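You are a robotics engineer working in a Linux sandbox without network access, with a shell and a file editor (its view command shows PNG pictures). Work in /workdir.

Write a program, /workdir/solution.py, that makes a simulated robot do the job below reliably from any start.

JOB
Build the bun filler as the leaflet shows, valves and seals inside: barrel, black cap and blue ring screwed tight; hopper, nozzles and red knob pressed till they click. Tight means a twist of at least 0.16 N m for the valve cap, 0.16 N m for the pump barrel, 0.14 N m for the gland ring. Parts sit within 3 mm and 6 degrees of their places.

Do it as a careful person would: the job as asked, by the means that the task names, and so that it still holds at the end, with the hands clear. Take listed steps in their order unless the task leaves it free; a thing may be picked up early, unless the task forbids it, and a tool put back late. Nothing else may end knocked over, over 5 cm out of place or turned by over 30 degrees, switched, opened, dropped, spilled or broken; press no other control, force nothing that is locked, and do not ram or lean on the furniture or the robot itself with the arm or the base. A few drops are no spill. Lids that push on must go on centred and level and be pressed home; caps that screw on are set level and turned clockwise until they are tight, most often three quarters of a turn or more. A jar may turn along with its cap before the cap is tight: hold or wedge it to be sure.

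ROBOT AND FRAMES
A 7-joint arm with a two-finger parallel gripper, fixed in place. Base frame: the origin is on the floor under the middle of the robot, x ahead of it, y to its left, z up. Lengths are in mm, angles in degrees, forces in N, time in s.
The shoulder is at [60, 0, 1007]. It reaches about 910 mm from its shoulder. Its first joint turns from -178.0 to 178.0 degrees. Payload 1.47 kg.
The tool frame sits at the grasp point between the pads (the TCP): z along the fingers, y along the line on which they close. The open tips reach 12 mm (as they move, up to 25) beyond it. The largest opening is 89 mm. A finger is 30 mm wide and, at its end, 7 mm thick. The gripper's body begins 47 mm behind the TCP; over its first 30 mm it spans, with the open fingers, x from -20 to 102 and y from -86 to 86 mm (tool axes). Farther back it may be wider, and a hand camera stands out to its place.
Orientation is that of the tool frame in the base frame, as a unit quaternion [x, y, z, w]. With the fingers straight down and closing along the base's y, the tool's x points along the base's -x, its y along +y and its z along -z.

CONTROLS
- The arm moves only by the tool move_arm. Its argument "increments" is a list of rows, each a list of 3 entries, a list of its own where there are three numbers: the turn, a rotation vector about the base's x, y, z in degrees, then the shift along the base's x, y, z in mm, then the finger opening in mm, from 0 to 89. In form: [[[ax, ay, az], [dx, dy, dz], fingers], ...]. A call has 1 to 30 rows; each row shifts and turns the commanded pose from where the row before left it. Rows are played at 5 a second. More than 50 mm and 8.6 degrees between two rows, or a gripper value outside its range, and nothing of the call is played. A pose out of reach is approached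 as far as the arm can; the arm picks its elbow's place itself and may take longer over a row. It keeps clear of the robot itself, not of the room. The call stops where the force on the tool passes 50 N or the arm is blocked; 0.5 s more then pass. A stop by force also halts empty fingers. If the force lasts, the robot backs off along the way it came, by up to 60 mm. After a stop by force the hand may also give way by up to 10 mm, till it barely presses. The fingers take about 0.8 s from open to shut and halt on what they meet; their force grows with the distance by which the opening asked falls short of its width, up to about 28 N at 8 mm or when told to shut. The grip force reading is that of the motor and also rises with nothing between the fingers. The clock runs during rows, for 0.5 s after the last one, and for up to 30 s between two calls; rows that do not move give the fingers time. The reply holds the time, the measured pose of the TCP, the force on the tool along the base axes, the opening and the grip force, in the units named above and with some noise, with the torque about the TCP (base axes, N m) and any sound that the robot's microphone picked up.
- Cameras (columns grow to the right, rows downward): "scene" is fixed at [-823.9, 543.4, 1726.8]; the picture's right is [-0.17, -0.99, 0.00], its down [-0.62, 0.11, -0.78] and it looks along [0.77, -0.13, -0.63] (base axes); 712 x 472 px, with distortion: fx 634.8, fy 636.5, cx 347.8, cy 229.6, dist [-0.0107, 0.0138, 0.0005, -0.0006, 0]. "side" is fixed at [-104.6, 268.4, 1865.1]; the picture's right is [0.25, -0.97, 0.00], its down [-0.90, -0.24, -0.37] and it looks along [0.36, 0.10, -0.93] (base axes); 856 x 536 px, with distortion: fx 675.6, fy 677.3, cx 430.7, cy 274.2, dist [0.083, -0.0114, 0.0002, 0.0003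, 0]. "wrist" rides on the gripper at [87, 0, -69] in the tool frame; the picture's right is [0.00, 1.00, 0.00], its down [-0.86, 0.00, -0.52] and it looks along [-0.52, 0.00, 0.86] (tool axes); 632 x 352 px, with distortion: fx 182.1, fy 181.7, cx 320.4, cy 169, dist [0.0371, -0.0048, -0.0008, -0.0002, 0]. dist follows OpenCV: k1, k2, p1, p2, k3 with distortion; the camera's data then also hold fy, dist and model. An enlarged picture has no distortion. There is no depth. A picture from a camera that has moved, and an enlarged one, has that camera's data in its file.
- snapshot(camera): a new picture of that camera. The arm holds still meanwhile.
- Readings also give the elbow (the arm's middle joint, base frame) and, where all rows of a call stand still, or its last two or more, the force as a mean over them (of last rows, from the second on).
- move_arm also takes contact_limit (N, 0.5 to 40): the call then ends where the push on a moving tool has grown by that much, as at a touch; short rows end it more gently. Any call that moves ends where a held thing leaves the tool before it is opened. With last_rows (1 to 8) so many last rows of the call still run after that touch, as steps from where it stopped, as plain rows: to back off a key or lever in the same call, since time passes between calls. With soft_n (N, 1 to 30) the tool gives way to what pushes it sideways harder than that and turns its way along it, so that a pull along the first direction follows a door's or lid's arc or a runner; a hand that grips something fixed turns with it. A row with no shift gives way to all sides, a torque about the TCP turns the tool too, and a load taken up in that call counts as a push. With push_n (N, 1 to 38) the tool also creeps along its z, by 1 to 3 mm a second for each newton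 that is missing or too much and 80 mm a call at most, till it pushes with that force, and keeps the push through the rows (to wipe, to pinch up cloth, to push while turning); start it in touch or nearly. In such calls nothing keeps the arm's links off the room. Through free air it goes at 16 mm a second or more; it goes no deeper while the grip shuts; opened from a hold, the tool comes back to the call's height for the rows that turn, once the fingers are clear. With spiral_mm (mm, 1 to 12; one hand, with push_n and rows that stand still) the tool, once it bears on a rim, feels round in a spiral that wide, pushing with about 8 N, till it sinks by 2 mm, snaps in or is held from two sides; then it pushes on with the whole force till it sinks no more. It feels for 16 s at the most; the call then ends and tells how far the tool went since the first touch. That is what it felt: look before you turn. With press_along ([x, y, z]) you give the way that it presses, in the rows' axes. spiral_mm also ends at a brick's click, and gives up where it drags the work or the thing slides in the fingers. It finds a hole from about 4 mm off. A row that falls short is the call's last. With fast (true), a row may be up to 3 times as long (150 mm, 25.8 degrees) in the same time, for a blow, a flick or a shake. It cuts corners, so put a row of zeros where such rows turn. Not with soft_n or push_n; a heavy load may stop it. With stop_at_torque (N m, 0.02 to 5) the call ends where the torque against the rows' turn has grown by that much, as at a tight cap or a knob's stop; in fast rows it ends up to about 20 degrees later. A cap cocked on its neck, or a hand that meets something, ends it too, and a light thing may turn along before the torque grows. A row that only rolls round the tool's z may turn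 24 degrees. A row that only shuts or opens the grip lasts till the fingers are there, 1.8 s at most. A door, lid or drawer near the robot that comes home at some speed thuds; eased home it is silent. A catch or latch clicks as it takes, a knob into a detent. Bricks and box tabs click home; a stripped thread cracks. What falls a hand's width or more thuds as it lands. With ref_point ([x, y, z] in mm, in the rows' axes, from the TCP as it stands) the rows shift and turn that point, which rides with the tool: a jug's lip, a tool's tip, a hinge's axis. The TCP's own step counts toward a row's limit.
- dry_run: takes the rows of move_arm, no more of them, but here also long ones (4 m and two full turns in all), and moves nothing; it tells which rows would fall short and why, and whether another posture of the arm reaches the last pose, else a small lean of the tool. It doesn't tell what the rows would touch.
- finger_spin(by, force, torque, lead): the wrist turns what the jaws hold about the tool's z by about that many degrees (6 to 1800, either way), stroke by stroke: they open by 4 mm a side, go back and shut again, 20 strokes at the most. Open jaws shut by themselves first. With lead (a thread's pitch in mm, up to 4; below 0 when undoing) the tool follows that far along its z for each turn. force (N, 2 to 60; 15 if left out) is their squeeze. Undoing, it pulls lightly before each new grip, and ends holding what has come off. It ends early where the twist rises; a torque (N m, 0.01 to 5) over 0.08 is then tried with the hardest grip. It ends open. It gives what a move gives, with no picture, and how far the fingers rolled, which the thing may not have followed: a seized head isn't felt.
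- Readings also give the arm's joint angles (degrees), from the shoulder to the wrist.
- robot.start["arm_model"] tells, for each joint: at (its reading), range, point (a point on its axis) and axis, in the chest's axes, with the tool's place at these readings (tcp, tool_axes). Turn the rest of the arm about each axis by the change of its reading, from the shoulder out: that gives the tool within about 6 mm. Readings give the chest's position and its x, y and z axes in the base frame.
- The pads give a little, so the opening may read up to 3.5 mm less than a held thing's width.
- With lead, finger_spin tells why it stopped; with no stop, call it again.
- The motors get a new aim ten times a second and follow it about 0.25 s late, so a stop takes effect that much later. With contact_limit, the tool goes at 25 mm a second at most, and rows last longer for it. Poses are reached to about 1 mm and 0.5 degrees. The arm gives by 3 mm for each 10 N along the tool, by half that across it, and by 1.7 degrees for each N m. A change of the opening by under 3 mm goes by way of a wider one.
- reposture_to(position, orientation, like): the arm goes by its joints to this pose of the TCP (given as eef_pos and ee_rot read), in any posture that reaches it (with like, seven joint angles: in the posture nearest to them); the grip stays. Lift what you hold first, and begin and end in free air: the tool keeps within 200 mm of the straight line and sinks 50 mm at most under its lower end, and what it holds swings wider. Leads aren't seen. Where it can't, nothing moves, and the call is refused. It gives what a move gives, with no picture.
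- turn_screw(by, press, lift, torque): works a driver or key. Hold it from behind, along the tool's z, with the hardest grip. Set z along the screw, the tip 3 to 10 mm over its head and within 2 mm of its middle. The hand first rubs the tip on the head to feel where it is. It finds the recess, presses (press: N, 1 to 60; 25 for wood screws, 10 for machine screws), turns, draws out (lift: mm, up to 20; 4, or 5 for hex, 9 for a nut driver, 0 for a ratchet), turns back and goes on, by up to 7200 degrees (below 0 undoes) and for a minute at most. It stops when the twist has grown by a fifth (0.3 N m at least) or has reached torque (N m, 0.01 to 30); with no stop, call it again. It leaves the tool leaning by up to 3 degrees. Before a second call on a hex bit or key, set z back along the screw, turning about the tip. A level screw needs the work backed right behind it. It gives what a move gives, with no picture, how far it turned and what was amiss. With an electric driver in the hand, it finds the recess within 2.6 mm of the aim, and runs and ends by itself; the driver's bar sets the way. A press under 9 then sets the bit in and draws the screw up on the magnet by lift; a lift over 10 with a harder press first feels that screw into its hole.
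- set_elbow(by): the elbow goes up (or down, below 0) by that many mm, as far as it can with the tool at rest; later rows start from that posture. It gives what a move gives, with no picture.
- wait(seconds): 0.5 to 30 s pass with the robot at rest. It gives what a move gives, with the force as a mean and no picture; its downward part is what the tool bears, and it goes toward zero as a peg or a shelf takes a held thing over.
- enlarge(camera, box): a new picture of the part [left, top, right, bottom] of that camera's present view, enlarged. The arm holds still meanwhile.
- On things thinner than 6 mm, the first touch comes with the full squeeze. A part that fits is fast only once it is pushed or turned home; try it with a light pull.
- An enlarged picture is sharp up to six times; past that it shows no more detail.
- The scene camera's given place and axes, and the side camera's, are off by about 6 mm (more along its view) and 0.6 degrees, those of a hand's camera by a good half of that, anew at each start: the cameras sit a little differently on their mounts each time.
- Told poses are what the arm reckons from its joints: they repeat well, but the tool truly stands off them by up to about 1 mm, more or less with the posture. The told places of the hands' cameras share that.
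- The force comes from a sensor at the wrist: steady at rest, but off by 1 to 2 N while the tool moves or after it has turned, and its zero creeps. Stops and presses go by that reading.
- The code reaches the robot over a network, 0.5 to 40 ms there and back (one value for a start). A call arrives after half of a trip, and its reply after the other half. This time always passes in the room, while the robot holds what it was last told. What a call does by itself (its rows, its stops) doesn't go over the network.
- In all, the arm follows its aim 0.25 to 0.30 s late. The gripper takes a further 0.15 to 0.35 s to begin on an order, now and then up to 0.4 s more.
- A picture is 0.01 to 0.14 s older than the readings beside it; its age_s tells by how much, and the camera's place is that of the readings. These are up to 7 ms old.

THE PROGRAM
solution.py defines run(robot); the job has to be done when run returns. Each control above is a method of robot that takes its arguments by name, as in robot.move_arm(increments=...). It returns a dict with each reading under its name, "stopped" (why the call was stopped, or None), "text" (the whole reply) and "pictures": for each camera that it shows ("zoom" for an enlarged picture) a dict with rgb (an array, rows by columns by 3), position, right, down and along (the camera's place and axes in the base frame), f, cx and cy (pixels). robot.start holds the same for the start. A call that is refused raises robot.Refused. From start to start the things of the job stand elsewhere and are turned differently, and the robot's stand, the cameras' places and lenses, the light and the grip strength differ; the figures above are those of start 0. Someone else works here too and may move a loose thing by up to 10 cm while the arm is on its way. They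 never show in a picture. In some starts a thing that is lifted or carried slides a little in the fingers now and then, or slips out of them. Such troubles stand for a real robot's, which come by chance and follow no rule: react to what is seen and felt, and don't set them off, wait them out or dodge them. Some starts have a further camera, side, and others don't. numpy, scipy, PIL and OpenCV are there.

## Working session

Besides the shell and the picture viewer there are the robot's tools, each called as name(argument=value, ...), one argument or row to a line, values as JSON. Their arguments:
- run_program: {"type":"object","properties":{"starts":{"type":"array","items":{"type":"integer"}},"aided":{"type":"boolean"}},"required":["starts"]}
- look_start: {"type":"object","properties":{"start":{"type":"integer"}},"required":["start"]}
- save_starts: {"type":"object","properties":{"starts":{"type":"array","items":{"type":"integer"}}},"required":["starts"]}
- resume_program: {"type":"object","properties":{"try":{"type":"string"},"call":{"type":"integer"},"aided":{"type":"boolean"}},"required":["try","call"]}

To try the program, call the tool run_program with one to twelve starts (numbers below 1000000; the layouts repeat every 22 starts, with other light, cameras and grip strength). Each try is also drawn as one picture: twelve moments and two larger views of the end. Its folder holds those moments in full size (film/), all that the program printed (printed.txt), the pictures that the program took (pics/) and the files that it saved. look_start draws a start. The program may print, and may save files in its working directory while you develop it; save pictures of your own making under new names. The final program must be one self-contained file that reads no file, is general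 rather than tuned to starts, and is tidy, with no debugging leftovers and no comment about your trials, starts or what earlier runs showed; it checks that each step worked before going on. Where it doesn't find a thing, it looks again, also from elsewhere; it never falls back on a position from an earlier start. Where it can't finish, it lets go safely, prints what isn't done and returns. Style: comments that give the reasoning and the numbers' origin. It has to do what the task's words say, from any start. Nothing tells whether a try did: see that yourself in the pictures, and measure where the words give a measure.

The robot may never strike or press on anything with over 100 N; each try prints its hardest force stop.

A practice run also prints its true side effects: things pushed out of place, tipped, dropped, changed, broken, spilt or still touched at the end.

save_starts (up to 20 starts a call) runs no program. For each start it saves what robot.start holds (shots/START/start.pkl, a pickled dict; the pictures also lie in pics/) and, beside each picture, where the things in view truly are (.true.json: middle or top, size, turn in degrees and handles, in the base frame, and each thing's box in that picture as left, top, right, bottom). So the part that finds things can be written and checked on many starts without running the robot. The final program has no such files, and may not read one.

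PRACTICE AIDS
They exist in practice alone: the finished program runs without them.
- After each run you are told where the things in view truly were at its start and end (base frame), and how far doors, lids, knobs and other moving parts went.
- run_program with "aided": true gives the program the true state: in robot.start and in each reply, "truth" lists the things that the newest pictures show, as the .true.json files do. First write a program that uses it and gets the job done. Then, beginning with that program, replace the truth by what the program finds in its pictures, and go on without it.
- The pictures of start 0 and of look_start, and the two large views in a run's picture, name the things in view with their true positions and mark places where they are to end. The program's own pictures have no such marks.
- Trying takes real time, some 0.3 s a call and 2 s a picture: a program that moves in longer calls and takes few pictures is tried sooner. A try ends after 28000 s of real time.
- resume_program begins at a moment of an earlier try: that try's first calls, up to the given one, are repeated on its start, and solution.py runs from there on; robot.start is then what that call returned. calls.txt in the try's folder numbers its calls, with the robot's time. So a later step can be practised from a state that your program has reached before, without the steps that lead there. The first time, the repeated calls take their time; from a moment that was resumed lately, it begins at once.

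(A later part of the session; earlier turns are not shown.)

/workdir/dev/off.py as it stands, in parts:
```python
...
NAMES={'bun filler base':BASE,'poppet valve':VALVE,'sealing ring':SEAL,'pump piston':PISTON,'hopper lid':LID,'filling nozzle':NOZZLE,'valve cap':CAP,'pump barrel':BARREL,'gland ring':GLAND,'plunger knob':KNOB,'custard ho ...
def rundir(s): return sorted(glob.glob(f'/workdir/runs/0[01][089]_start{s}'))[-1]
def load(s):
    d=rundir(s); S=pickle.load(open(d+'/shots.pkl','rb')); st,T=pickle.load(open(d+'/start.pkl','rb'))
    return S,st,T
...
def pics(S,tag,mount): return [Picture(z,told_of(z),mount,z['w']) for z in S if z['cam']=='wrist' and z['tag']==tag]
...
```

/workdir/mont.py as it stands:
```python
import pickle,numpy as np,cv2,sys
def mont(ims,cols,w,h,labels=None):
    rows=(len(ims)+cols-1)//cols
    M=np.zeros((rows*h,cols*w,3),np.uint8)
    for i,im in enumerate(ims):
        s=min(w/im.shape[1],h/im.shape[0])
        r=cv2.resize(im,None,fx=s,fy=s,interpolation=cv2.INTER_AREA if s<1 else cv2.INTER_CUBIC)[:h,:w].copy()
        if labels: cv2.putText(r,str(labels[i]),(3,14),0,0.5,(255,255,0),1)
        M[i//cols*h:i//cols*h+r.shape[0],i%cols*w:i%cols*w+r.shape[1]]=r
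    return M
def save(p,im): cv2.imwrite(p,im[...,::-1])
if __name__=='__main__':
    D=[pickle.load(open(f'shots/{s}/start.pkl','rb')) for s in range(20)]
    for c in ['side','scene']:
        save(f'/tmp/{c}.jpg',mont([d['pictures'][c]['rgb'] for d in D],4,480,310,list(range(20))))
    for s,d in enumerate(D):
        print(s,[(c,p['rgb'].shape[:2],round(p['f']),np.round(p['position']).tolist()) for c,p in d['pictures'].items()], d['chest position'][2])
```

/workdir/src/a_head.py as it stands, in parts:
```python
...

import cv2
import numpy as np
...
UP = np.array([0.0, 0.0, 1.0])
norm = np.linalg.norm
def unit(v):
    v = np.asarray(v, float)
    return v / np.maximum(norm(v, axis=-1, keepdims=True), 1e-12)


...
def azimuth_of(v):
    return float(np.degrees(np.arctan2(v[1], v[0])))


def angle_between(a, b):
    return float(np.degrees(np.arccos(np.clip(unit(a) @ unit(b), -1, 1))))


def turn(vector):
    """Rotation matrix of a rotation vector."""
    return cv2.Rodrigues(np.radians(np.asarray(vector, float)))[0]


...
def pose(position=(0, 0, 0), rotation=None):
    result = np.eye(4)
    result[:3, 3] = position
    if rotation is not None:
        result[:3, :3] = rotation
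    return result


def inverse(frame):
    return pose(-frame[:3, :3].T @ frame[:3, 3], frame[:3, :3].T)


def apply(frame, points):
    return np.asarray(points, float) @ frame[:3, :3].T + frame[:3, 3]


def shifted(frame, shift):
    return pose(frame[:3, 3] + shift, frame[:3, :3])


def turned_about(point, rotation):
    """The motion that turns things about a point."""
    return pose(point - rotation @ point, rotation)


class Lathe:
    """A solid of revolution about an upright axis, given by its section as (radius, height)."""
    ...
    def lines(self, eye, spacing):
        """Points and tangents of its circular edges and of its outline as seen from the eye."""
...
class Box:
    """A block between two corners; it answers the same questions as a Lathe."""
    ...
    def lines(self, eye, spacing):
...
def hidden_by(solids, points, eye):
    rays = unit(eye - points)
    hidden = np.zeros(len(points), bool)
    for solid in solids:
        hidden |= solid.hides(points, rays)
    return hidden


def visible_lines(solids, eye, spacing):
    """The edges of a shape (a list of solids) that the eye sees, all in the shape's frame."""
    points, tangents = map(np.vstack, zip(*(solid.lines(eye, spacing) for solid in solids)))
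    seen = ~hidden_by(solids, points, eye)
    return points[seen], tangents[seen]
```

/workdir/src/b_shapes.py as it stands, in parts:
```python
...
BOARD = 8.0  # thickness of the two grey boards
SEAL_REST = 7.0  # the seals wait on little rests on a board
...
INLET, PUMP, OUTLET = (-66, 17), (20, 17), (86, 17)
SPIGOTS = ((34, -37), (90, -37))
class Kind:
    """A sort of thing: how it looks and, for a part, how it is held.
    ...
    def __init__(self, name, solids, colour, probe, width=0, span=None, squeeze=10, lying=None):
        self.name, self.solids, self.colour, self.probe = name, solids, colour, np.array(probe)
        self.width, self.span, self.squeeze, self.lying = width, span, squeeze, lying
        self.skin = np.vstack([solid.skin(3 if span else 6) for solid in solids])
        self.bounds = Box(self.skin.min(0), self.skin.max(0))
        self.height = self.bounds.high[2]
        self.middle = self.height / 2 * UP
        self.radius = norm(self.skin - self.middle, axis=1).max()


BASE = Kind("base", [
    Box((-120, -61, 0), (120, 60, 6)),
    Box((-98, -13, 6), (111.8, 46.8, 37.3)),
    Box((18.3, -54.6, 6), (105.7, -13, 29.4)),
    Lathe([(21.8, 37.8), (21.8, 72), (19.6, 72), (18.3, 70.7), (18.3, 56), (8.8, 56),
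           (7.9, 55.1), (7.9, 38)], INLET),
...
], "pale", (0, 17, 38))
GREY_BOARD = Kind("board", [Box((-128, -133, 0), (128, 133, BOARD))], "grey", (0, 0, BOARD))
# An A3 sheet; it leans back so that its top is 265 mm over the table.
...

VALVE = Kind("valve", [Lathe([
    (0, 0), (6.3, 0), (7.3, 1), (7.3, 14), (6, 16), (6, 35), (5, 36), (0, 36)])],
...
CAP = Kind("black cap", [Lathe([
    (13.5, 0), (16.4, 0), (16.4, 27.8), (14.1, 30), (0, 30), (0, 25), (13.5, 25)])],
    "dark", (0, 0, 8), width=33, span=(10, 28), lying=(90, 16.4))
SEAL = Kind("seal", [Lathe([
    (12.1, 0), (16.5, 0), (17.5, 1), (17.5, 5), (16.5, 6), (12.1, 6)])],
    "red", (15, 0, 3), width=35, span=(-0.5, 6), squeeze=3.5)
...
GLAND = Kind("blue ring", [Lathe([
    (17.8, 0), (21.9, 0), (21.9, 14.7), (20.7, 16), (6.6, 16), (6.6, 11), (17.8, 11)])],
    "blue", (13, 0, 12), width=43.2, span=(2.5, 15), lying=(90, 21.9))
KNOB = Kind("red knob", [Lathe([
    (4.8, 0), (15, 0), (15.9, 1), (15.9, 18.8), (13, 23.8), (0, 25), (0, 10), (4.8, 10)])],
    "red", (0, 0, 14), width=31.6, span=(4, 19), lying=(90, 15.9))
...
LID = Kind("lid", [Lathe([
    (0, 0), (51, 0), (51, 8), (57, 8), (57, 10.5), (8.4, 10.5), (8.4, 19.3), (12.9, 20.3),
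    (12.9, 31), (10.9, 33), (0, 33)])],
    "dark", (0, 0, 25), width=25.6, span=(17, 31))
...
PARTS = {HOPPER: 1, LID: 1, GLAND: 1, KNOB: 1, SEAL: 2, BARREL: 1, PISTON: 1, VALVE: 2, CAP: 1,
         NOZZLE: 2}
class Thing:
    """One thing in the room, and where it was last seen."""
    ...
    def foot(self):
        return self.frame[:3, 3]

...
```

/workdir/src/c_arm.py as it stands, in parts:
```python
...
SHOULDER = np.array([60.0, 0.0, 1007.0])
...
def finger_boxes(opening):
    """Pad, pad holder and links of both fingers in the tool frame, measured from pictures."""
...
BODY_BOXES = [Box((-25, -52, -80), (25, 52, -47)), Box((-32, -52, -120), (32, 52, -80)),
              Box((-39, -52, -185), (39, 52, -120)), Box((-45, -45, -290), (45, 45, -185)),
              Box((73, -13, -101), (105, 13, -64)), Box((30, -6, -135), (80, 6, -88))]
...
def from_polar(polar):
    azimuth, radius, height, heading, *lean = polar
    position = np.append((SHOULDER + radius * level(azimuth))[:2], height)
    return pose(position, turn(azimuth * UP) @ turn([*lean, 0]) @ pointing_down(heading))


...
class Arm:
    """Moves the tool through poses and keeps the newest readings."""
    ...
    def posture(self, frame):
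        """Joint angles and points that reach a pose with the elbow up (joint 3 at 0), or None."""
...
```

View /tmp/m.jpg

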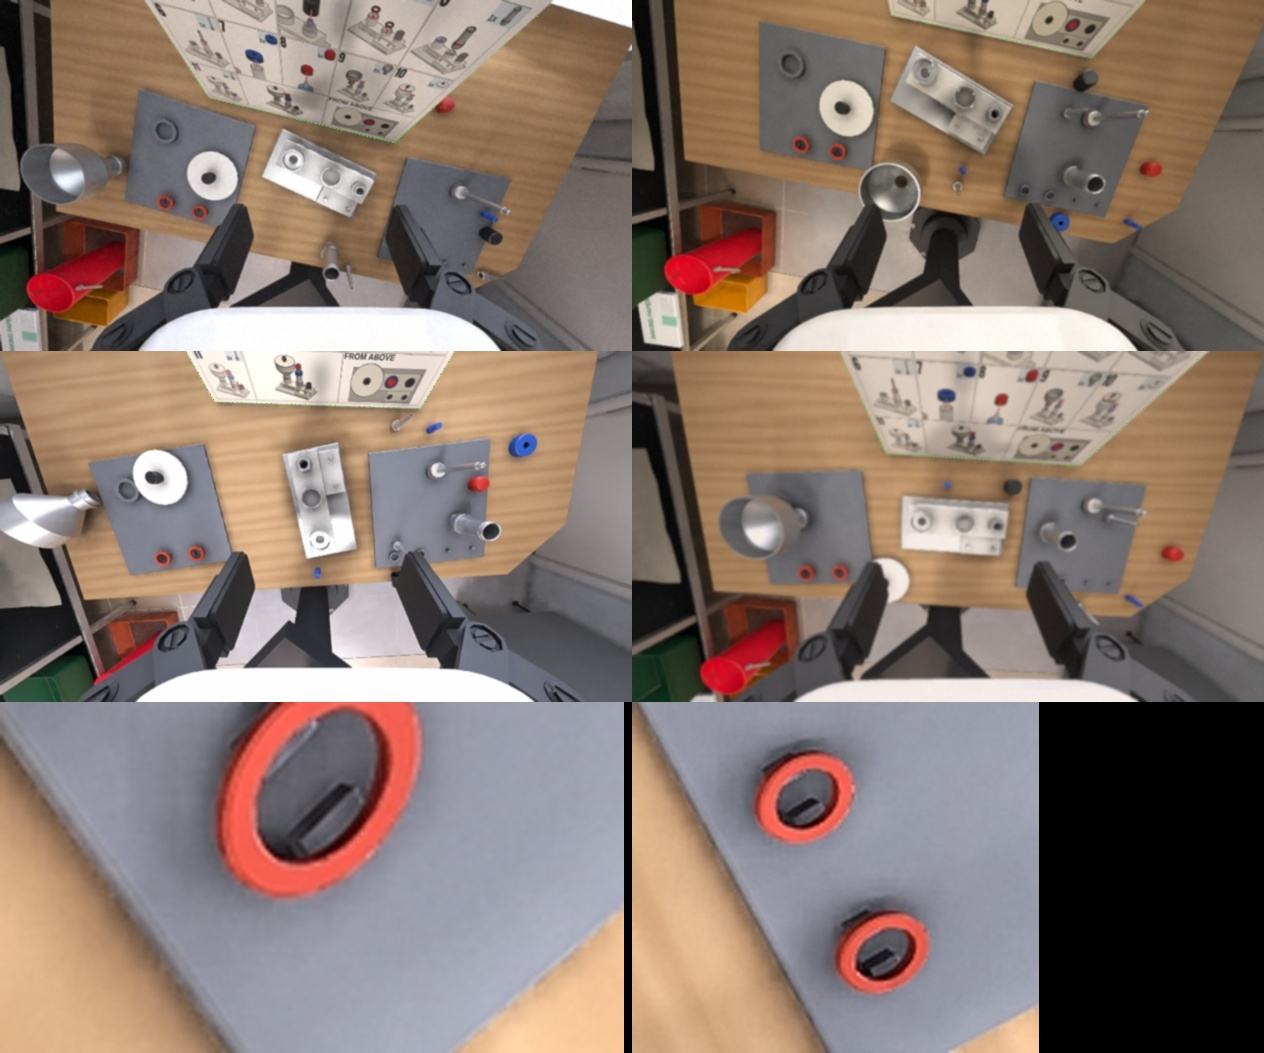

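```bash
cd /workdir && python - <<'EOF'
import re
s=open('src/b_shapes.py').read()
old=s[s.index('GREY_BOARD = '):s.index('VALVE = Kind')]
new='''

def holder(at, inner, outer):
    """A ring or a peg, 10 mm high, on a board."""
    return Lathe([(inner, BOARD), (outer, BOARD), (outer, BOARD + 10), (inner, BOARD + 10)], at)


PLATE = Box((-128, -133, 0), (128, 133, BOARD))
FITTINGS_BOARD = Kind("fittings board", [
    PLATE, holder((10, 80), 15.5, 20), holder((-85, -105), 8.5, 13), holder((-25, -105), 8.5, 13),
    holder((40, -105), 0, 4.5), holder((95, -105), 0, 4.5)], "grey", (0, 0, BOARD))
PARTS_BOARD = Kind("parts board", [
    PLATE, holder((-55, 60), 19, 26),
    *(Box((x - 3, -109, BOARD), (x + 3, -91, BOARD + SEAL_REST)) for x in (-37, -13, 43, 67)),
], "grey", (0, 0, BOARD))
# An A3 sheet that leans back by 30 degrees, with its lower edge on a foot 4.5 mm high.
LEAFLET = Kind("leaflet", [Box((-210, 0, 0), (210, 1, 297))], "pale", (0, 0, 15), lying=(30, 4.5))

'''
s=s.replace(old,new)
open('src/b_shapes.py','w').write(s)
EOF
cat > src/d_vision.py <<'EOF'


# ----------------------------------------------------------------------------------------
# Seeing. Things are found, and their poses refined, by matching the edges of their known
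# shapes to the edges in enlarged pictures of the hand camera.
# ----------------------------------------------------------------------------------------

# The hand camera in the tool frame (columns: the picture's right, its down, the view).
CAMERA = pose((86.7, 0, -69.2), np.array([[0, 1, 0], [-0.8558, 0, -0.5174], [-0.5174, 0, 0.8558]]).T)
EDGE_STEP = 16.0  # a change of colour this large (of 255) over two pixels is half an edge
DIRECTIONS = 8  # the search tells so many directions of edges apart


def strength(step):
    """How much a change of colour counts as an edge, 0 to 1; glints count no more than rims."""
    return step ** 2 / (step ** 2 + EDGE_STEP ** 2)


def has_colour(rgb, colour):
    """Loose colour classes. They only rule places out, so they allow for any cast of light."""
    r, g, b = np.moveaxis(rgb + np.float32(4), -1, 0)
    bright = np.maximum(np.maximum(r, g), b)
    blue = (b > 1.25 * g) & (b > 1.45 * r)
    red = (r > 1.85 * g) & (r > 1.7 * b)
    wood = (r > 1.45 * b) & (g > 1.15 * b) & (r > 1.08 * g) & ~red
    plain = ~(blue | red | wood)
    return {"blue": blue, "red": red, "wood": wood, "grey": ~wood, "steel": ~(blue | red),
            "pale": plain & (bright > 100), "dark": ~(blue | red) & (bright < 100)}[colour]


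class Picture:
    """An enlarged picture of the hand camera.

    told is the camera's pose as the robot tells it. mount is shared by all pictures: by how
    much the camera sits off that (shift, turn) and its focal length is off (per cent).
    """

    def __init__(self, data, told, mount, opening):
        self.told, self.mount = told, mount
        self.focal, self.centre = data["f"], np.array([data["cx"], data["cy"]])
        self.rgb = cv2.GaussianBlur(np.asarray(data["rgb"], np.uint8), (0, 0), 0.8)
        self.size = np.array(self.rgb.shape[1::-1])
        self.tool = told @ inverse(CAMERA)
        self.hand = finger_boxes(opening)[:6] + BODY_BOXES[:1]
        self.load = None  # the part that the hand held meanwhile
        self.edges = {}

    def camera(self, mount=None):
        mount = self.mount if mount is None else mount
        return self.told @ pose(mount[:3], turn(mount[3:6]))

    @property
    def eye(self):
        return apply(self.told, self.mount[:3])

    def projection(self, mount=None):
        """The 3 x 4 matrix that takes a point to its pixel times its depth, and its depth."""
        mount = self.mount if mount is None else mount
        focal = self.focal * (1 + mount[6] / 100)
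        lens = np.array([[focal, 0, self.centre[0]], [0, focal, self.centre[1]], [0, 0, 1]])
        return lens @ inverse(self.camera(mount))[:3]

    def project(self, points, mount=None):
        """Pixels and depths of points."""
        q = apply(self.projection(mount), points)
        depth = np.maximum(q[..., 2], 1e-3)
        return q[..., :2] / depth[..., None], depth

    def inside(self, pixels, border=0):
        return ((pixels >= border) & (pixels <= self.size - 1 - border)).all(-1)

    def covers(self, point, radius):
        """Whether any of a ball is in the picture."""
        pixel, depth = self.project(point)
        return depth > 20 and self.inside(pixel, -radius * self.focal / depth)

    def sees(self, points, others=(), border=0):
        """Which points are in the picture and hidden by neither the hand nor the other things."""
        seen = self.inside(self.project(points)[0], border)
        eye = self.eye
        rays = unit(points - eye)
        screens = [(self.hand, self.tool, np.ones(len(points), bool))]
        for thing in list(others) + ([self.load] if self.load else []):
            way = thing.middle - eye
            screens.append((thing.kind.solids, thing.frame,
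                            way @ way - (rays @ way) ** 2 < thing.kind.radius ** 2))
        for solids, frame, near in screens:
            near = near & seen
            if near.any():
                back = inverse(frame)
                seen[near] = ~hidden_by(solids, apply(back, points[near]), apply(back, eye))
        return seen

    def shows(self, colour, points):
        pixels = np.clip(self.project(points)[0], 0, self.size - 1).round().astype(int)
        return has_colour(self.rgb[pixels[:, 1], pixels[:, 0]], colour)

    def outline(self, thing, gap):
        """A thing's visible edges, about gap pixels apart: own points, pixels and directions."""
        spacing = max(gap * norm(thing.middle - self.eye) / self.focal, thing.kind.radius / 60)
        points, tangents = visible_lines(thing.kind.solids, apply(inverse(thing.frame), self.eye), spacing)
        pixels = self.project(apply(thing.frame, points))[0]
        ahead = self.project(apply(thing.frame, points + 0.1 * tangents))[0]
        return points, pixels, unit(ahead - pixels)

    def edge_maps(self, reach):
        """For each direction, at half size: the best such edge within reach pixels, 0 to 255."""
        if reach not in self.edges:
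            gx, gy = (cv2.Sobel(self.rgb, cv2.CV_32F, *way, scale=0.25) for way in ((1, 0), (0, 1)))
            xx, xy, yy = (gx * gx).sum(2), (gx * gy).sum(2), (gy * gy).sum(2)
            step, across = np.sqrt(xx + yy), np.arctan2(2 * xy, xx - yy) / 2
            # Only the crest of an edge counts, or a glint would pass for a wide band of edges.
            v, u = np.indices(step.shape, np.float32)
            beside = [cv2.remap(step, u + k * np.cos(across), v + k * np.sin(across), cv2.INTER_LINEAR)
                      for k in (-1, 1)]
            crest = 255 * strength(step) * (step >= np.maximum(*beside))
            maps = []
            for k in range(DIRECTIONS):
                layer = crest * np.maximum(np.cos(2 * (across - k * np.pi / DIRECTIONS)), 0) ** 2
                # An edge counts the less the farther off it is, and half at the full reach.
                for distance in range(1, reach + 1):
                    layer = np.maximum(layer, cv2.dilate(layer, None) * 0.5 ** ((2 * distance - 1) / reach ** 2))
                maps.append(layer[::2, ::2].astype(np.uint8))
            self.edges[reach] = np.array(maps)
        return self.edges[reach]

    def unexplained(self, known):
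        """At half size: where the picture shows neither the hand nor edges of known things."""
        free = np.ones(self.rgb[::2, ::2].shape[:2], np.uint8)
        shapes = [(self.hand, self.tool)] + [(thing.kind.solids, thing.frame) for thing in
                                             list(known) + ([self.load] if self.load else [])]
        for solids, frame in shapes:
            for solid in solids:
                pixels, depths = self.project(apply(frame, solid.lines(UP, 6)[0]))
                if (depths > 10).sum() < 3:
                    continue
                hull = cv2.convexHull(np.int32(np.round(pixels[depths > 10] / 2)))
                cv2.polylines(free, [hull], True, 0, 2)
                if solid is not PLATE:  # parts stand on it
                    cv2.fillConvexPoly(free, hull, 0)
        free[[0, -1]] = free[:, [0, -1]] = 0  # all that is outside is looked up here
        return free


class EdgeMatch:
    """The picture's edges that lie within some pixels (reach) across a thing's expected edges."""

    def __init__(self, picture, thing, others, reach):
        self.picture = picture
        points, pixels, along = picture.outline(thing, 5)
        seen = picture.sees(apply(thing.frame, points), others, 3)
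        self.share = seen.mean() if len(seen) else 0.0
        self.points, self.pixels, along = points[seen], pixels[seen], along[seen]
        self.across = along[:, ::-1] * [1, -1]
        if not seen.any():
            return
        offsets = np.arange(-reach - 2.0, reach + 3)
        grid = self.pixels[:, None] + offsets[:, None] * self.across[:, None]
        colours = np.mean([cv2.remap(picture.rgb, (grid + k * along[:, None]).astype(np.float32), None,
                                     cv2.INTER_LINEAR, borderMode=cv2.BORDER_REPLICATE)
                           for k in (-1.5, 0, 1.5)], 0)
        steps = norm(colours[:, 2:] - colours[:, :-2], axis=2)
        before, here, after = steps[:, :-2], steps[:, 1:-1], steps[:, 2:]
        peak = (here > before) & (here >= after)
        # A parabola through three samples puts each peak between the pixels.
        bend = np.minimum(before - 2 * here + after, -1e-6)
        self.places = offsets[2:-2] + np.where(peak, 0.5 * (before - after) / bend, 0)
        self.strengths = np.where(peak, strength(here), 0)

    def travel(self, frame, mount=None):
        """How far each expected edge has moved across itself with the thing at this pose."""
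        pixels = self.picture.project(apply(frame, self.points), mount)[0]
        return ((pixels - self.pixels) * self.across).sum(1)

    def pair(self, travel, blur):
        """For each expected edge: the way to the best edge near it, and how good that one is."""
        ways = self.places - np.reshape(travel, (-1, 1))
        worth = self.strengths * np.exp(-0.5 * (ways / blur) ** 2)
        best = np.arange(len(ways)), worth.argmax(1)
        return ways[best], worth[best]


def match_edges(thing, pictures, others, reach):
    others = [other for other in others if other is not thing]
    matches = [EdgeMatch(picture, thing, others, reach) for picture in pictures
               if picture.covers(thing.middle, thing.kind.radius)]
    return [match for match in matches if len(match.points) >= 12]


def edge_score(thing, pictures, others=()):
    """Which share of a thing's edges the pictures show, to about a pixel."""
    total = weight = 0.0
    for match in match_edges(thing, pictures, others, 4):
        total += match.share * match.pair(0, 1.2)[1].mean()
        weight += match.share
    return total / (weight + 0.05)


def fit(thing, pictures, slack, others=(), blurs=(4, 2, 1.2), mount_slack=None):
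    """Moves a thing until its edges lie on those in the pictures, and returns it as a new Thing.

    slack has one row for each way in which the thing is free: a shift and a turn about its
    middle (six numbers), of the size by which it is likely to be off. blurs: how many pixels
    away edges pull, from round to round. With mount_slack the camera's mount is fitted too.
    """
    others = [other for other in others if other is not thing]
    slack = np.array(slack, float)
    mount, first_mount = pictures[0].mount, pictures[0].mount.copy()
    x = np.zeros(len(slack) + (0 if mount_slack is None else len(mount)))

    def state(x):
        motion = x[:len(slack)] @ slack
        frame = shifted(turned_about(thing.middle, turn(motion[3:])) @ thing.frame, motion[:3])
        return frame, first_mount + (0 if mount_slack is None else x[len(slack):] * mount_slack)

    for blur in blurs:
        matches = match_edges(Thing(thing.kind, state(x)[0]), pictures, others, int(2.5 * blur) + 2)
        for _ in range(5):
            states = [state(x)] + [state(x + 1e-3 * e) for e in np.eye(len(x))]
            normal, right = np.eye(len(x)), -x
            for match in matches:
                travel, *nudged = (match.travel(*s) for s in states)
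                slope = (np.array(nudged) - travel) / 1e-3
                ways, worth = match.pair(travel, blur)
                # Neighbouring samples err alike, so about ten of them make one measurement.
                weighted = slope * worth / (10 * blur ** 2)
                normal, right = normal + weighted @ slope.T, right + weighted @ ways
            x = x + np.linalg.solve(normal, right)
        mount[:] = state(x)[1]
    result = Thing(thing.kind, state(x)[0])
    result.score = edge_score(result, pictures, others)
    return result


def freedom(shift=(0, 0, 0), rotation=(0, 0, 0), axes=np.eye(3)):
    """The slack for fit: likely errors along and about three axes (columns); 0 holds it fixed."""
    rows = np.kron(np.eye(2), axes.T) * np.append(shift, rotation)[:, None]
    return rows[rows.any(1)]


@lru_cache(maxsize=4096)
def sketch(kind, view):
    """A fixed number of points, and tangents, of the edges seen from a rough direction."""
    points, tangents = visible_lines(kind.solids, kind.middle + 350 * unit(view), kind.radius / 12)
    chosen = np.linspace(0, len(points) - 1, 64 if kind in PARTS else 160).round().astype(int)
    return points[chosen], tangents[chosen]


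def resting(kind, tilt, height, yaw):
    """A pose on a level support at z = 0, with the kind's probe over the origin."""
    rotation = turn(yaw * UP) @ turn([-tilt, 0, 0])
    return pose(np.append(-(rotation @ kind.probe)[:2], height), rotation)


class Search:
    """Looks for further things in pictures, leaving out what known things account for."""

    def __init__(self, pictures, known):
        self.pictures = pictures
        self.free = [picture.unexplained(known) for picture in pictures]

    def likely(self, kind, probes):
        """Which places for its probe have the kind's colour, and an edge near, in most views."""
        votes, views = np.zeros((2, len(probes)))
        for picture, free in zip(self.pictures, self.free):
            pixels, depths = picture.project(probes)
            seen = np.flatnonzero(picture.inside(pixels))
            u, v = (pixels[seen] // 2).astype(int).T
            blank = np.uint8(picture.edge_maps(3).max(0) * free < 110)
            way = 2 * cv2.distanceTransform(blank, cv2.DIST_L2, 3)[v, u] * depths[seen] / picture.focal
            views[seen] += free[v, u]
            votes[seen] += free[v, u] * (way < kind.girth) * picture.shows(kind.colour, probes[seen])
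        return votes > 0.6 * views

    def scores(self, kind, rests, spots, grid):
        """How well the edges match for each rest at each of some spots close to one another."""
        total, weight = np.zeros((2, len(spots), len(rests)))
        centre = spots.mean(0)
        for picture, free in zip(self.pictures, self.free):
            if not picture.covers(centre, kind.radius + 40):
                continue
            points, tangents = [], []
            for rest in rests:
                view = unit(apply(inverse(rest), picture.eye - centre) - kind.middle)
                p, t = sketch(kind, tuple(np.round(view * (8 if kind in PARTS else 3)) + 0.01))
                points.append(apply(rest, p))
                tangents.append(t @ rest[:3, :3].T)
            points, tangents = np.array(points), np.array(tangents)
            along = picture.project(centre + points + tangents)[0] - picture.project(centre + points)[0]
            layer = np.round(np.arctan2(-along[..., 0], along[..., 1]) / np.pi * DIRECTIONS) % DIRECTIONS
            matrix = picture.projection()
            u, v, depth = (np.float32(points @ row[:3]) + np.float32(spots @ row[:3] + row[3])[:, None, None]
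                           for row in matrix * [[0.5], [0.5], [1]])
            depth = np.maximum(depth, 1)
            rows, columns = free.shape
            index = (np.clip(v / depth + 0.5, 0, rows - 1).astype(np.int32) * columns
                     + np.clip(u / depth + 0.5, 0, columns - 1).astype(np.int32))
            counted = free.take(index)
            edges = picture.edge_maps(3 if grid < 4 else 8).take(index + np.int32(layer) * free.size)
            total += (edges * counted).mean(2, np.float32) / 255
            weight += counted.mean(2, np.float32)
        # A glimpse at a picture's border must not outdo a thing that is seen whole, twice.
        return total / (weight + 0.4)

    def guesses(self, kind, tilt, height, spots, grid, count):
        """The best matches of a kind, tilted so and turned any way, over spots a grid apart."""
        reach = norm(kind.skin - kind.probe, axis=1).max() if tilt > 25 or kind not in PARTS else kind.radius * np.radians(tilt)
        yaws = np.linspace(0, 360, int(np.pi * reach / grid) + 1, endpoint=False)
        rests = [resting(kind, tilt, height, yaw) for yaw in yaws]
        spots = spots[self.likely(kind, spots + apply(rests[0], kind.probe))]
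        best, turned = np.zeros(len(spots)), np.zeros(len(spots), int)
        # Within a cell 20 spots wide a thing shows the camera the same edges.
        cells = np.floor(spots[:, :2] / (20 * grid)) @ [1000, 1]
        for cell in np.unique(cells):
            scores = self.scores(kind, rests, spots[cells == cell], grid)
            best[cells == cell], turned[cells == cell] = scores.max(1), scores.argmax(1)
        guesses = []
        while len(guesses) < count and best.any():
            k = best.argmax()
            guesses.append(Thing(kind, shifted(rests[turned[k]], spots[k]), best[k]))
            best[norm(spots - spots[k], axis=1) < kind.radius] = 0
        return guesses
EOF
sed -i 's/^import cv2$/from functools import lru_cache\n\nimport cv2/' src/a_head.py
python - <<'EOF'
s=open('/workdir/src/b_shapes.py').read()
s=s.replace("        self.height = self.bounds.high[2]\n","        self.girth, _, self.height = self.bounds.high\n")
open('/workdir/src/b_shapes.py','w').write(s)
EOF
cat > /tmp/t4.py <<'EOF'
exec(open('/workdir/dev/off.py').read())
CAL=pickle.load(open('/workdir/dev/cal.pkl','rb'))
def grid_spots(g,z):
    a=np.arange(-1000,1000,g); p=np.stack(np.meshgrid(a+60,a,[z]),-1).reshape(-1,3); r=norm(p[:,:2]-SHOULDER[:2],axis=1)
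    return p[(r>150)&(r<980)&(p[:,0]+p[:,1]>0)]
for s in map(int,sys.argv[1:]):
    S,st,T=load(s); mount=np.zeros(7)
    P=pics(S,'survey',mount); known=[]
    for kind,name in ((BASE,'bun filler base'),(LEAFLET,'bun filler leaflet'),(FITTINGS_BOARD,'grey fittings board'),(PARTS_BOARD,'grey parts board')):
        t0=time.time(); t=[t for t in T if t['name']==name][0]
        G=Search(P,known).guesses(kind,*(kind.lying or (0,0)),grid_spots(10,740),10,3)
        print(s,kind.name,t['centre'][:2],t['yaw'],[(g.foot[:2].round().tolist(),round(azimuth_of(g.frame[:3,0])),round(float(g.score),2)) for g in G],round(time.time()-t0,1))
        mount[:]=CAL[s][0]
        known.append(fit(G[0],P,freedom((8,8,0),(0,0,4)),blurs=(8,4,2)))
EOF
python /tmp/t4.py 50 52
```

```text
50 base [490.0, 376.0] 53.0 [([494.0, 370.0], 54, 0.79), ([738.0, 488.0], -46, 0.56), ([623.0, 621.0], 130, 0.53)] 6.7
50 leaflet [711.0, 575.0] -51.0 [([634.0, 515.0], -52, 0.71), ([155.0, 425.0], 136, 0.46), ([906.0, 495.0], 49, 0.45)] 18.3
50 fittings board [643.0, 188.0] -42.0 [([640.0, 190.0], -43, 0.73), ([240.0, 630.0], -43, 0.52), ([420.0, 100.0], 140, 0.38)] 7.7
50 parts board [239.0, 629.0] -40.0 [([240.0, 630.0], -43, 0.7), ([650.0, 190.0], 140, 0.42), ([20.0, 380.0], 43, 0.36)] 8.0
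52 base [394.0, 309.0] -139.0 [([389.0, 313.0], -138, 0.71), ([713.0, 226.0], -77, 0.53), ([667.0, 393.0], 100, 0.51)] 5.0
52 leaflet [731.0, 306.0] -78.0 [([643.0, 288.0], -78, 0.69), ([912.0, 213.0], 16, 0.54), ([818.0, 547.0], -162, 0.48)] 13.5
52 fittings board [407.0, 5.0] -90.0 [([410.0, 0.0], -92, 0.64), ([410.0, 620.0], -85, 0.41), ([210.0, -10.0], 177, 0.37)] 6.5
52 parts board [406.0, 615.0] -87.0 [([400.0, 620.0], -85, 0.58), ([400.0, 0.0], -92, 0.42), ([80.0, 150.0], 92, 0.38)] 5.8
```

```bash
cd /workdir && python - <<'EOF'
s=open('/workdir/src/b_shapes.py').read()
s=s.replace('"grey", (0, 0, BOARD))','"grey", (0, -120, BOARD))')
open('/workdir/src/b_shapes.py','w').write(s)
s=open('/workdir/src/d_vision.py').read()
s=s.replace("(way < kind.girth)","(way < near)").replace("        votes, views = np.zeros((2, len(probes)))\n","        votes, views = np.zeros((2, len(probes)))\n        near = kind.girth if kind in PARTS else 20\n")
open('/workdir/src/d_vision.py','w').write(s)
EOF
cat > /tmp/t5.py <<'EOF'
exec(open('/workdir/dev/off.py').read())
CAL=pickle.load(open('/workdir/dev/cal.pkl','rb'))
def grid_spots(g,z):
    a=np.arange(-1000,1000,g); p=np.stack(np.meshgrid(a+60,a,[z]),-1).reshape(-1,3); r=norm(p[:,:2]-SHOULDER[:2],axis=1)
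    return p[(r>150)&(r<980)&(p[:,0]+p[:,1]>0)]*1.
for s in map(int,sys.argv[1:]):
    S,st,T=load(s); mount=CAL[s][0]
    P=pics(S,'survey',mount); known=[Thing(BASE,CAL[s][1])]
    for kind,name in ((LEAFLET,'bun filler leaflet'),(FITTINGS_BOARD,'grey fittings board'),(PARTS_BOARD,'grey parts board')):
        t=[t for t in T if t['name']==name][0]; R=turn(t['yaw']*UP)
        F=pose(np.array([*t['centre'][:2],744.5])+R@[0,-96,0],R@turn([-30,0,0])) if kind is LEAFLET else pose([*t['centre'][:2],740],R)
        known.append(fit(Thing(kind,F),P,freedom((3,3,0),(0,0,1))))
    spots=grid_spots(3,740)
    for b in known[2:]: spots[PLATE.distance(apply(inverse(b.frame),spots+UP))<0,2]+=8
    for kind,n in PARTS.items():
        t0=time.time(); se=Search(P,known); G=[]
        fam=[(0,0)]+([(0,7)] if kind is SEAL else [])+([(17,kind.girth*.29)] if kind in (GLAND,KNOB,CAP) else [(7,6)] if kind is LID else [])+([kind.lying] if kind.lying else [])
        tt=[]
        for f in fam:
            t1=time.time()
            for g in se.guesses(kind,*f,spots,3,n+1):
                r=fit(g,P,freedom((3,3,3),(6,6,0),g.frame[:3,:3]),known); r.fam=f[0]; r.g=g.score; G.append(r)
            tt.append(round(time.time()-t1,1))
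        G.sort(key=lambda r:-r.score-r.g)
        tr=[t for t in T if NAMES.get(t['name']) is kind]
        def d(r): return min(norm(r.middle-t['centre']) for t in tr)
        print(s,kind.name,[t['tilt'] for t in tr],tt,' '.join(f"[{r.fam} {r.g:.2f} {r.score:.2f} d{d(r):.1f} t{angle_between(r.axis,UP):.0f}]" for r in G[:n+3]))
        k=0
        for r in G:
            if k<n and all(norm(r.middle-o.middle)>kind.girth*2 for o in known if o.kind is kind): known.append(r); k+=1
EOF
python /tmp/t5.py 50 > /tmp/a.txt & python /tmp/t5.py 56 > /tmp/b.txt; wait; cat /tmp/a.txt /tmp/b.txt
```

```text
50 hopper [63] [1.9, 39.7] [63 0.57 0.62 d1.5 t63] [63 0.29 0.39 d640.7 t62] [0 0.22 0.33 d619.2 t2] [0 0.24 0.26 d479.5 t1]
50 lid [0] [0.5, 0.6] [0 0.75 0.80 d1.0 t0] [7 0.64 0.79 d1.1 t0] [7 0.32 0.33 d652.2 t8] [0 0.31 0.29 d658.9 t3]
50 blue ring [0] [0.3, 0.3, 0.4] [0 0.72 0.79 d0.8 t2] [17 0.61 0.71 d1.5 t10] [17 0.51 0.67 d1.7 t6] [90 0.32 0.32 d19.5 t88]
50 red knob [0] [0.3, 0.3, 0.4] [0 0.69 0.69 d0.7 t0] [17 0.60 0.55 d2.3 t11] [90 0.38 0.41 d1.8 t91] [17 0.30 0.37 d1196.3 t17]
50 seal [0, 0] [0.3, 0.3] [0 0.66 0.76 d1.5 t1] [0 0.60 0.80 d1.0 t1] [0 0.49 0.76 d2.1 t1] [0 0.46 0.64 d4.3 t5] [0 0.29 0.42 d541.1 t0]
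50 barrel [0] [1.1, 13.1] [0 0.67 0.72 d1.7 t0] [0 0.34 0.41 d766.9 t1] [93 0.35 0.37 d209.6 t94] [93 0.34 0.31 d636.1 t94]
50 piston [0] [1.4, 25.6] [95 0.37 0.49 d1214.0 t95] [95 0.39 0.45 d1213.2 t94] [0 0.38 0.32 d124.5 t1] [0 0.33 0.30 d182.0 t1]
50 valve [0, 0] [0.3, 0.4] [0 0.66 0.78 d2.5 t0] [0 0.67 0.75 d0.8 t1] [93 0.40 0.35 d15.6 t92] [93 0.38 0.37 d13.8 t92]
50 black cap [90] [0.5, 0.5, 0.8] [90 0.67 0.66 d1.9 t90] [0 0.45 0.38 d3.3 t3] [17 0.43 0.37 d2.3 t19] [90 0.36 0.39 d690.5 t91]
50 nozzle [0, 0] [1.1, 9.8] [0 0.64 0.67 d2.2 t0] [0 0.65 0.64 d1.7 t1] [96.5 0.39 0.42 d978.1 t96] [96.5 0.39 0.42 d640.9 t97] [96.5 0.41 0.34 d41.7 t95]
56 hopper [63] [2.0, 38.0] [63 0.56 0.68 d1.2 t63] [63 0.34 0.32 d629.1 t65] [0 0.24 0.31 d503.8 t2] [0 0.25 0.25 d595.0 t2]
56 lid [0] [0.6, 0.9] [0 0.75 0.85 d1.1 t0] [7 0.65 0.85 d1.1 t0] [7 0.34 0.34 d554.1 t10] [0 0.32 0.30 d565.9 t3]
56 blue ring [0] [0.3, 0.3, 0.4] [0 0.72 0.71 d1.8 t2] [17 0.63 0.66 d3.1 t11] [17 0.59 0.64 d2.8 t7] [90 0.29 0.29 d12.3 t91]
56 red knob [26] [0.3, 0.3, 0.4] [17 0.56 0.61 d1.6 t22] [0 0.53 0.47 d3.3 t2] [90 0.43 0.39 d1.0 t89] [90 0.31 0.47 d1182.6 t89]
56 seal [0, 0] [0.3, 0.3] [0 0.65 0.76 d1.3 t0] [0 0.63 0.73 d1.2 t1] [0 0.49 0.74 d1.9 t0] [0 0.46 0.73 d1.4 t1] [0 0.25 0.27 d519.4 t0]
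56 barrel [93] [1.1, 13.0] [93 0.63 0.67 d1.2 t93] [0 0.37 0.44 d738.7 t2] [93 0.35 0.37 d54.7 t90] [0 0.31 0.26 d40.8 t5]
56 piston [0] [1.4, 24.9] [95 0.34 0.42 d1255.7 t95] [95 0.36 0.37 d1274.2 t95] [0 0.31 0.26 d89.8 t0] [0 0.29 0.24 d106.7 t2]
56 valve [0, 0] [0.4, 0.4] [0 0.58 0.70 d1.2 t0] [0 0.56 0.59 d1.8 t1] [93 0.36 0.33 d15.0 t93] [93 0.33 0.30 d15.5 t92]
56 black cap [0] [0.6, 0.8, 1.6] [0 0.60 0.63 d1.9 t0] [90 0.41 0.68 d542.9 t90] [17 0.53 0.47 d6.0 t16] [90 0.45 0.45 d1.7 t91]
56 nozzle [0, 0] [1.1, 9.4] [0 0.62 0.66 d1.6 t0] [0 0.60 0.61 d2.7 t0] [96.5 0.39 0.43 d558.9 t98] [96.5 0.38 0.43 d718.7 t96] [96.5 0.39 0.37 d42.1 t97]
```

```bash
cd /workdir && cat > /tmp/t6.py <<'EOF'
exec(open('/workdir/dev/off.py').read())
CAL=pickle.load(open('/workdir/dev/cal.pkl','rb'))
class R: pass
for s in range(44,64):
    st,T=pickle.load(open(rundir(s)+'/start.pkl','rb')); r=R(); r.start=st; arm=Arm(r); B=CAL[s][1]
    if s==44: print(st['arm_model']['range'], np.round(arm.posture(from_polar([0,500,800,0,0,0]))[1]))
    o=[]
    for nm,port,z in (('in',INLET,130),('out',OUTLET,120),('gl',PUMP,210),('lid',INLET,230),('n1',SPIGOTS[0],120),('n2',SPIGOTS[1],120)):
        p=apply(B,[*port,z]); az=azimuth_of(p-SHOULDER); rr=norm((p-SHOULDER)[:2])
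        m=max([d for d in range(560,760,4) if arm.posture(from_polar([az,d,p[2],0,0,0]))])
        o.append(f'{nm} {rr:.0f}/{m}')
    print(s%22,round(st['chest position'][2]),o)
for z in (780,830,900,970,1070):
    print(z,[(d,(lambda p:p and int(p[0][1]))(arm.posture(from_polar([0,d,z,0,0,0])))) for d in (200,250,300,350,400,450,500)], max([d for d in range(560,760,4) if arm.posture(from_polar([az,d,z,0,0,0]))]))
EOF
python /tmp/t6.py; grep -h -i "spin" runs/006_start2/printed.txt | cut -c1-420 | head -5; grep -h "heard" runs/00[67]_start2/printed.txt | cut -c1-200 | head -3
```

```text
[[-175.0, 175.0], [-116.0, 118.0], [-175.0, 175.0], [-3.0, 181.0], [-175.0, 175.0], [-95.0, 178.0], [-175.0, 175.0]] [[  60.   -0. 1007.]
 [  60.   -0. 1007.]
 [ 159.   -0. 1283.]
 [ 209.   -0. 1265.]
 [ 484.   -0. 1047.]
 [ 484.   -0. 1047.]
 [ 560.   -0.  950.]]
0 1007 ['in 567/716', 'out 507/716', 'gl 529/696', 'lid 567/688', 'n1 474/716', 'n2 454/716']
1 1007 ['in 494/716', 'out 555/716', 'gl 524/696', 'lid 494/688', 'n1 579/716', 'n2 603/716']
2 1007 ['in 427/716', 'out 575/716', 'gl 510/696', 'lid 427/688', 'n1 515/716', 'n2 570/716']
3 1007 ['in 729/716', 'out 659/716', 'gl 686/696', 'lid 729/688', 'n1 632/716', 'n2 607/716']
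4 1007 ['in 655/716', 'out 649/716', 'gl 647/696', 'lid 655/688', 'n1 593/716', 'n2 595/716']
5 1007 ['in 557/716', 'out 668/716', 'gl 618/696', 'lid 557/688', 'n1 594/716', 'n2 639/716']
6 1007 ['in 502/716', 'out 651/716', 'gl 586/696', 'lid 502/688', 'n1 611/716', 'n2 666/716']
7 1007 ['in 501/712', 'out 525/716', 'gl 509/696', 'lid 501/688', 'n1 565/716', 'n2 578/716']
8 1007 ['in 520/716', 'out 368/716', 'gl 434/696', 'lid 520/688', 'n1 423/716', 'n2 367/716']
9 1007 ['in 552/716', 'out 544/716', 'gl 542/696', 'lid 552/688', 'n1 488/716', 'n2 491/716']
10 1007 ['in 529/716', 'out 542/716', 'gl 531/696', 'lid 529/688', 'n1 586/716', 'n2 596/716']
11 1007 ['in 547/716', 'out 537/716', 'gl 536/696', 'lid 547/688', 'n1 482/716', 'n2 484/716']
12 1007 ['in 487/716', 'out 491/716', 'gl 484/696', 'lid 487/688', 'n1 538/716', 'n2 545/716']
13 1007 ['in 500/716', 'out 652/716', 'gl 586/696', 'lid 500/688', 'n1 602/716', 'n2 658/716']
14 1007 ['in 617/716', 'out 689/716', 'gl 654/696', 'lid 617/688', 'n1 708/716', 'n2 737/716']
15 1007 ['in 572/716', 'out 529/716', 'gl 543/696', 'lid 572/688', 'n1 488/716', 'n2 475/716']
16 1007 ['in 579/716', 'out 457/716', 'gl 508/696', 'lid 579/688', 'n1 531/716', 'n2 492/716']
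17 1007 ['in 617/716', 'out 580/716', 'gl 591/696', 'lid 617/688', 'n1 536/716', 'n2 525/716']
18 1007 ['in 607/716', 'out 599/716', 'gl 598/696', 'lid 607/688', 'n1 544/716', 'n2 546/716']
19 1007 ['in 590/716', 'out 588/716', 'gl 584/696', 'lid 590/688', 'n1 531/716', 'n2 535/716']
780 [(200, None), (250, None), (300, None), (350, 0), (400, 7), (450, 15), (500, 22)] 724
830 [(200, None), (250, None), (300, -19), (350, -8), (400, 0), (450, 8), (500, 16)] 720
900 [(200, None), (250, None), (300, -29), (350, -18), (400, -8), (450, 0), (500, 9)] 708
970 [(200, -59), (250, -46), (300, -34), (350, -23), (400, -13), (450, -3), (500, 5)] 688
1070 [(200, -55), (250, -45), (300, -34), (350, -25), (400, -15), (450, -5), (500, 4)] 644
 spin 118.1 [356.3, 491.1, 830.8] [0.9, -0.5, -0.1] 0.06 48.8 0.0 ['fingers rolled: 720.0', 'strokes: 5'] [([357.0, 493.0], 795.0, 0, -153.0)]
 spin 168.5 [356.0, 492.4, 828.2] [0.5, 0.0, 0.0] 0.01 49.6 0.0 ['fingers rolled: 489.0', 'strokes: 5', 'stopped: the twist at the wrist rose to the torque asked for'] [([357.0, 493.0], 792.0, 0, 33.0)]
 spin 293.7 [311.5, 442.8, 870.0] [-0.3, -0.1, 0.2] 0.0 52.0 0.1 ['stops so far: 1, the hardest at 50 N', 'fingers rolled: 720.0', 'strokes: 6'] [([312.0, 444.0], 786.0, 0, -146.0)]
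 spin 332.7 [311.3, 442.7, 868.8] [0.1, -0.1, 0.4] 0.0 52.0 0.1 ['stops so far: 1, the hardest at 50 N', 'fingers rolled: 333.0', 'strokes: 5', 'stopped: the twist at the wrist rose to the torque asked for'] [([312.0, 444.0], 784.0, 0, -143.0)]
 spin 415.4 [311.5, 443.6, 910.5] [0.6, 0.2, 0.2] 0.01 12.0 27.8 ['stops so far: 1, the hardest at 50 N', 'fingers rolled: 140.0', 'strokes: 2', 'stopped: the grip shut on nothing'] [([312.0, 444.0], 870.0, 0, 15.0)]
  press [311.4, 443.3, 922.7] [-2.2, -2.1, 3.3] 0.0 31.6 27.9 ['heard: snap', 'stops so far: 1, the hardest at 50 N'] [([313.0, 444.0], 894.0, 0, 6.0)]
 down [312.1, 443.3, 927.8] [-0.2, 0.0, -0.6] 0.0 31.6 28.0 ['heard: snap', 'stopped in row 13: the force o'] [([313.0, 444.0], 900.0, 0, 6.0)]
  push 10 t=559.0 [304.1, 366.2, 908.8] [1.4, 4.7, -2.3] -0.13 7.9 28.1 ['the tool went since the first touch: [-1.8, 4.7, 0.7]', 'heard: snap', 'stopped in row 5: it sank and '] [([255.0, 380.0], 802
```

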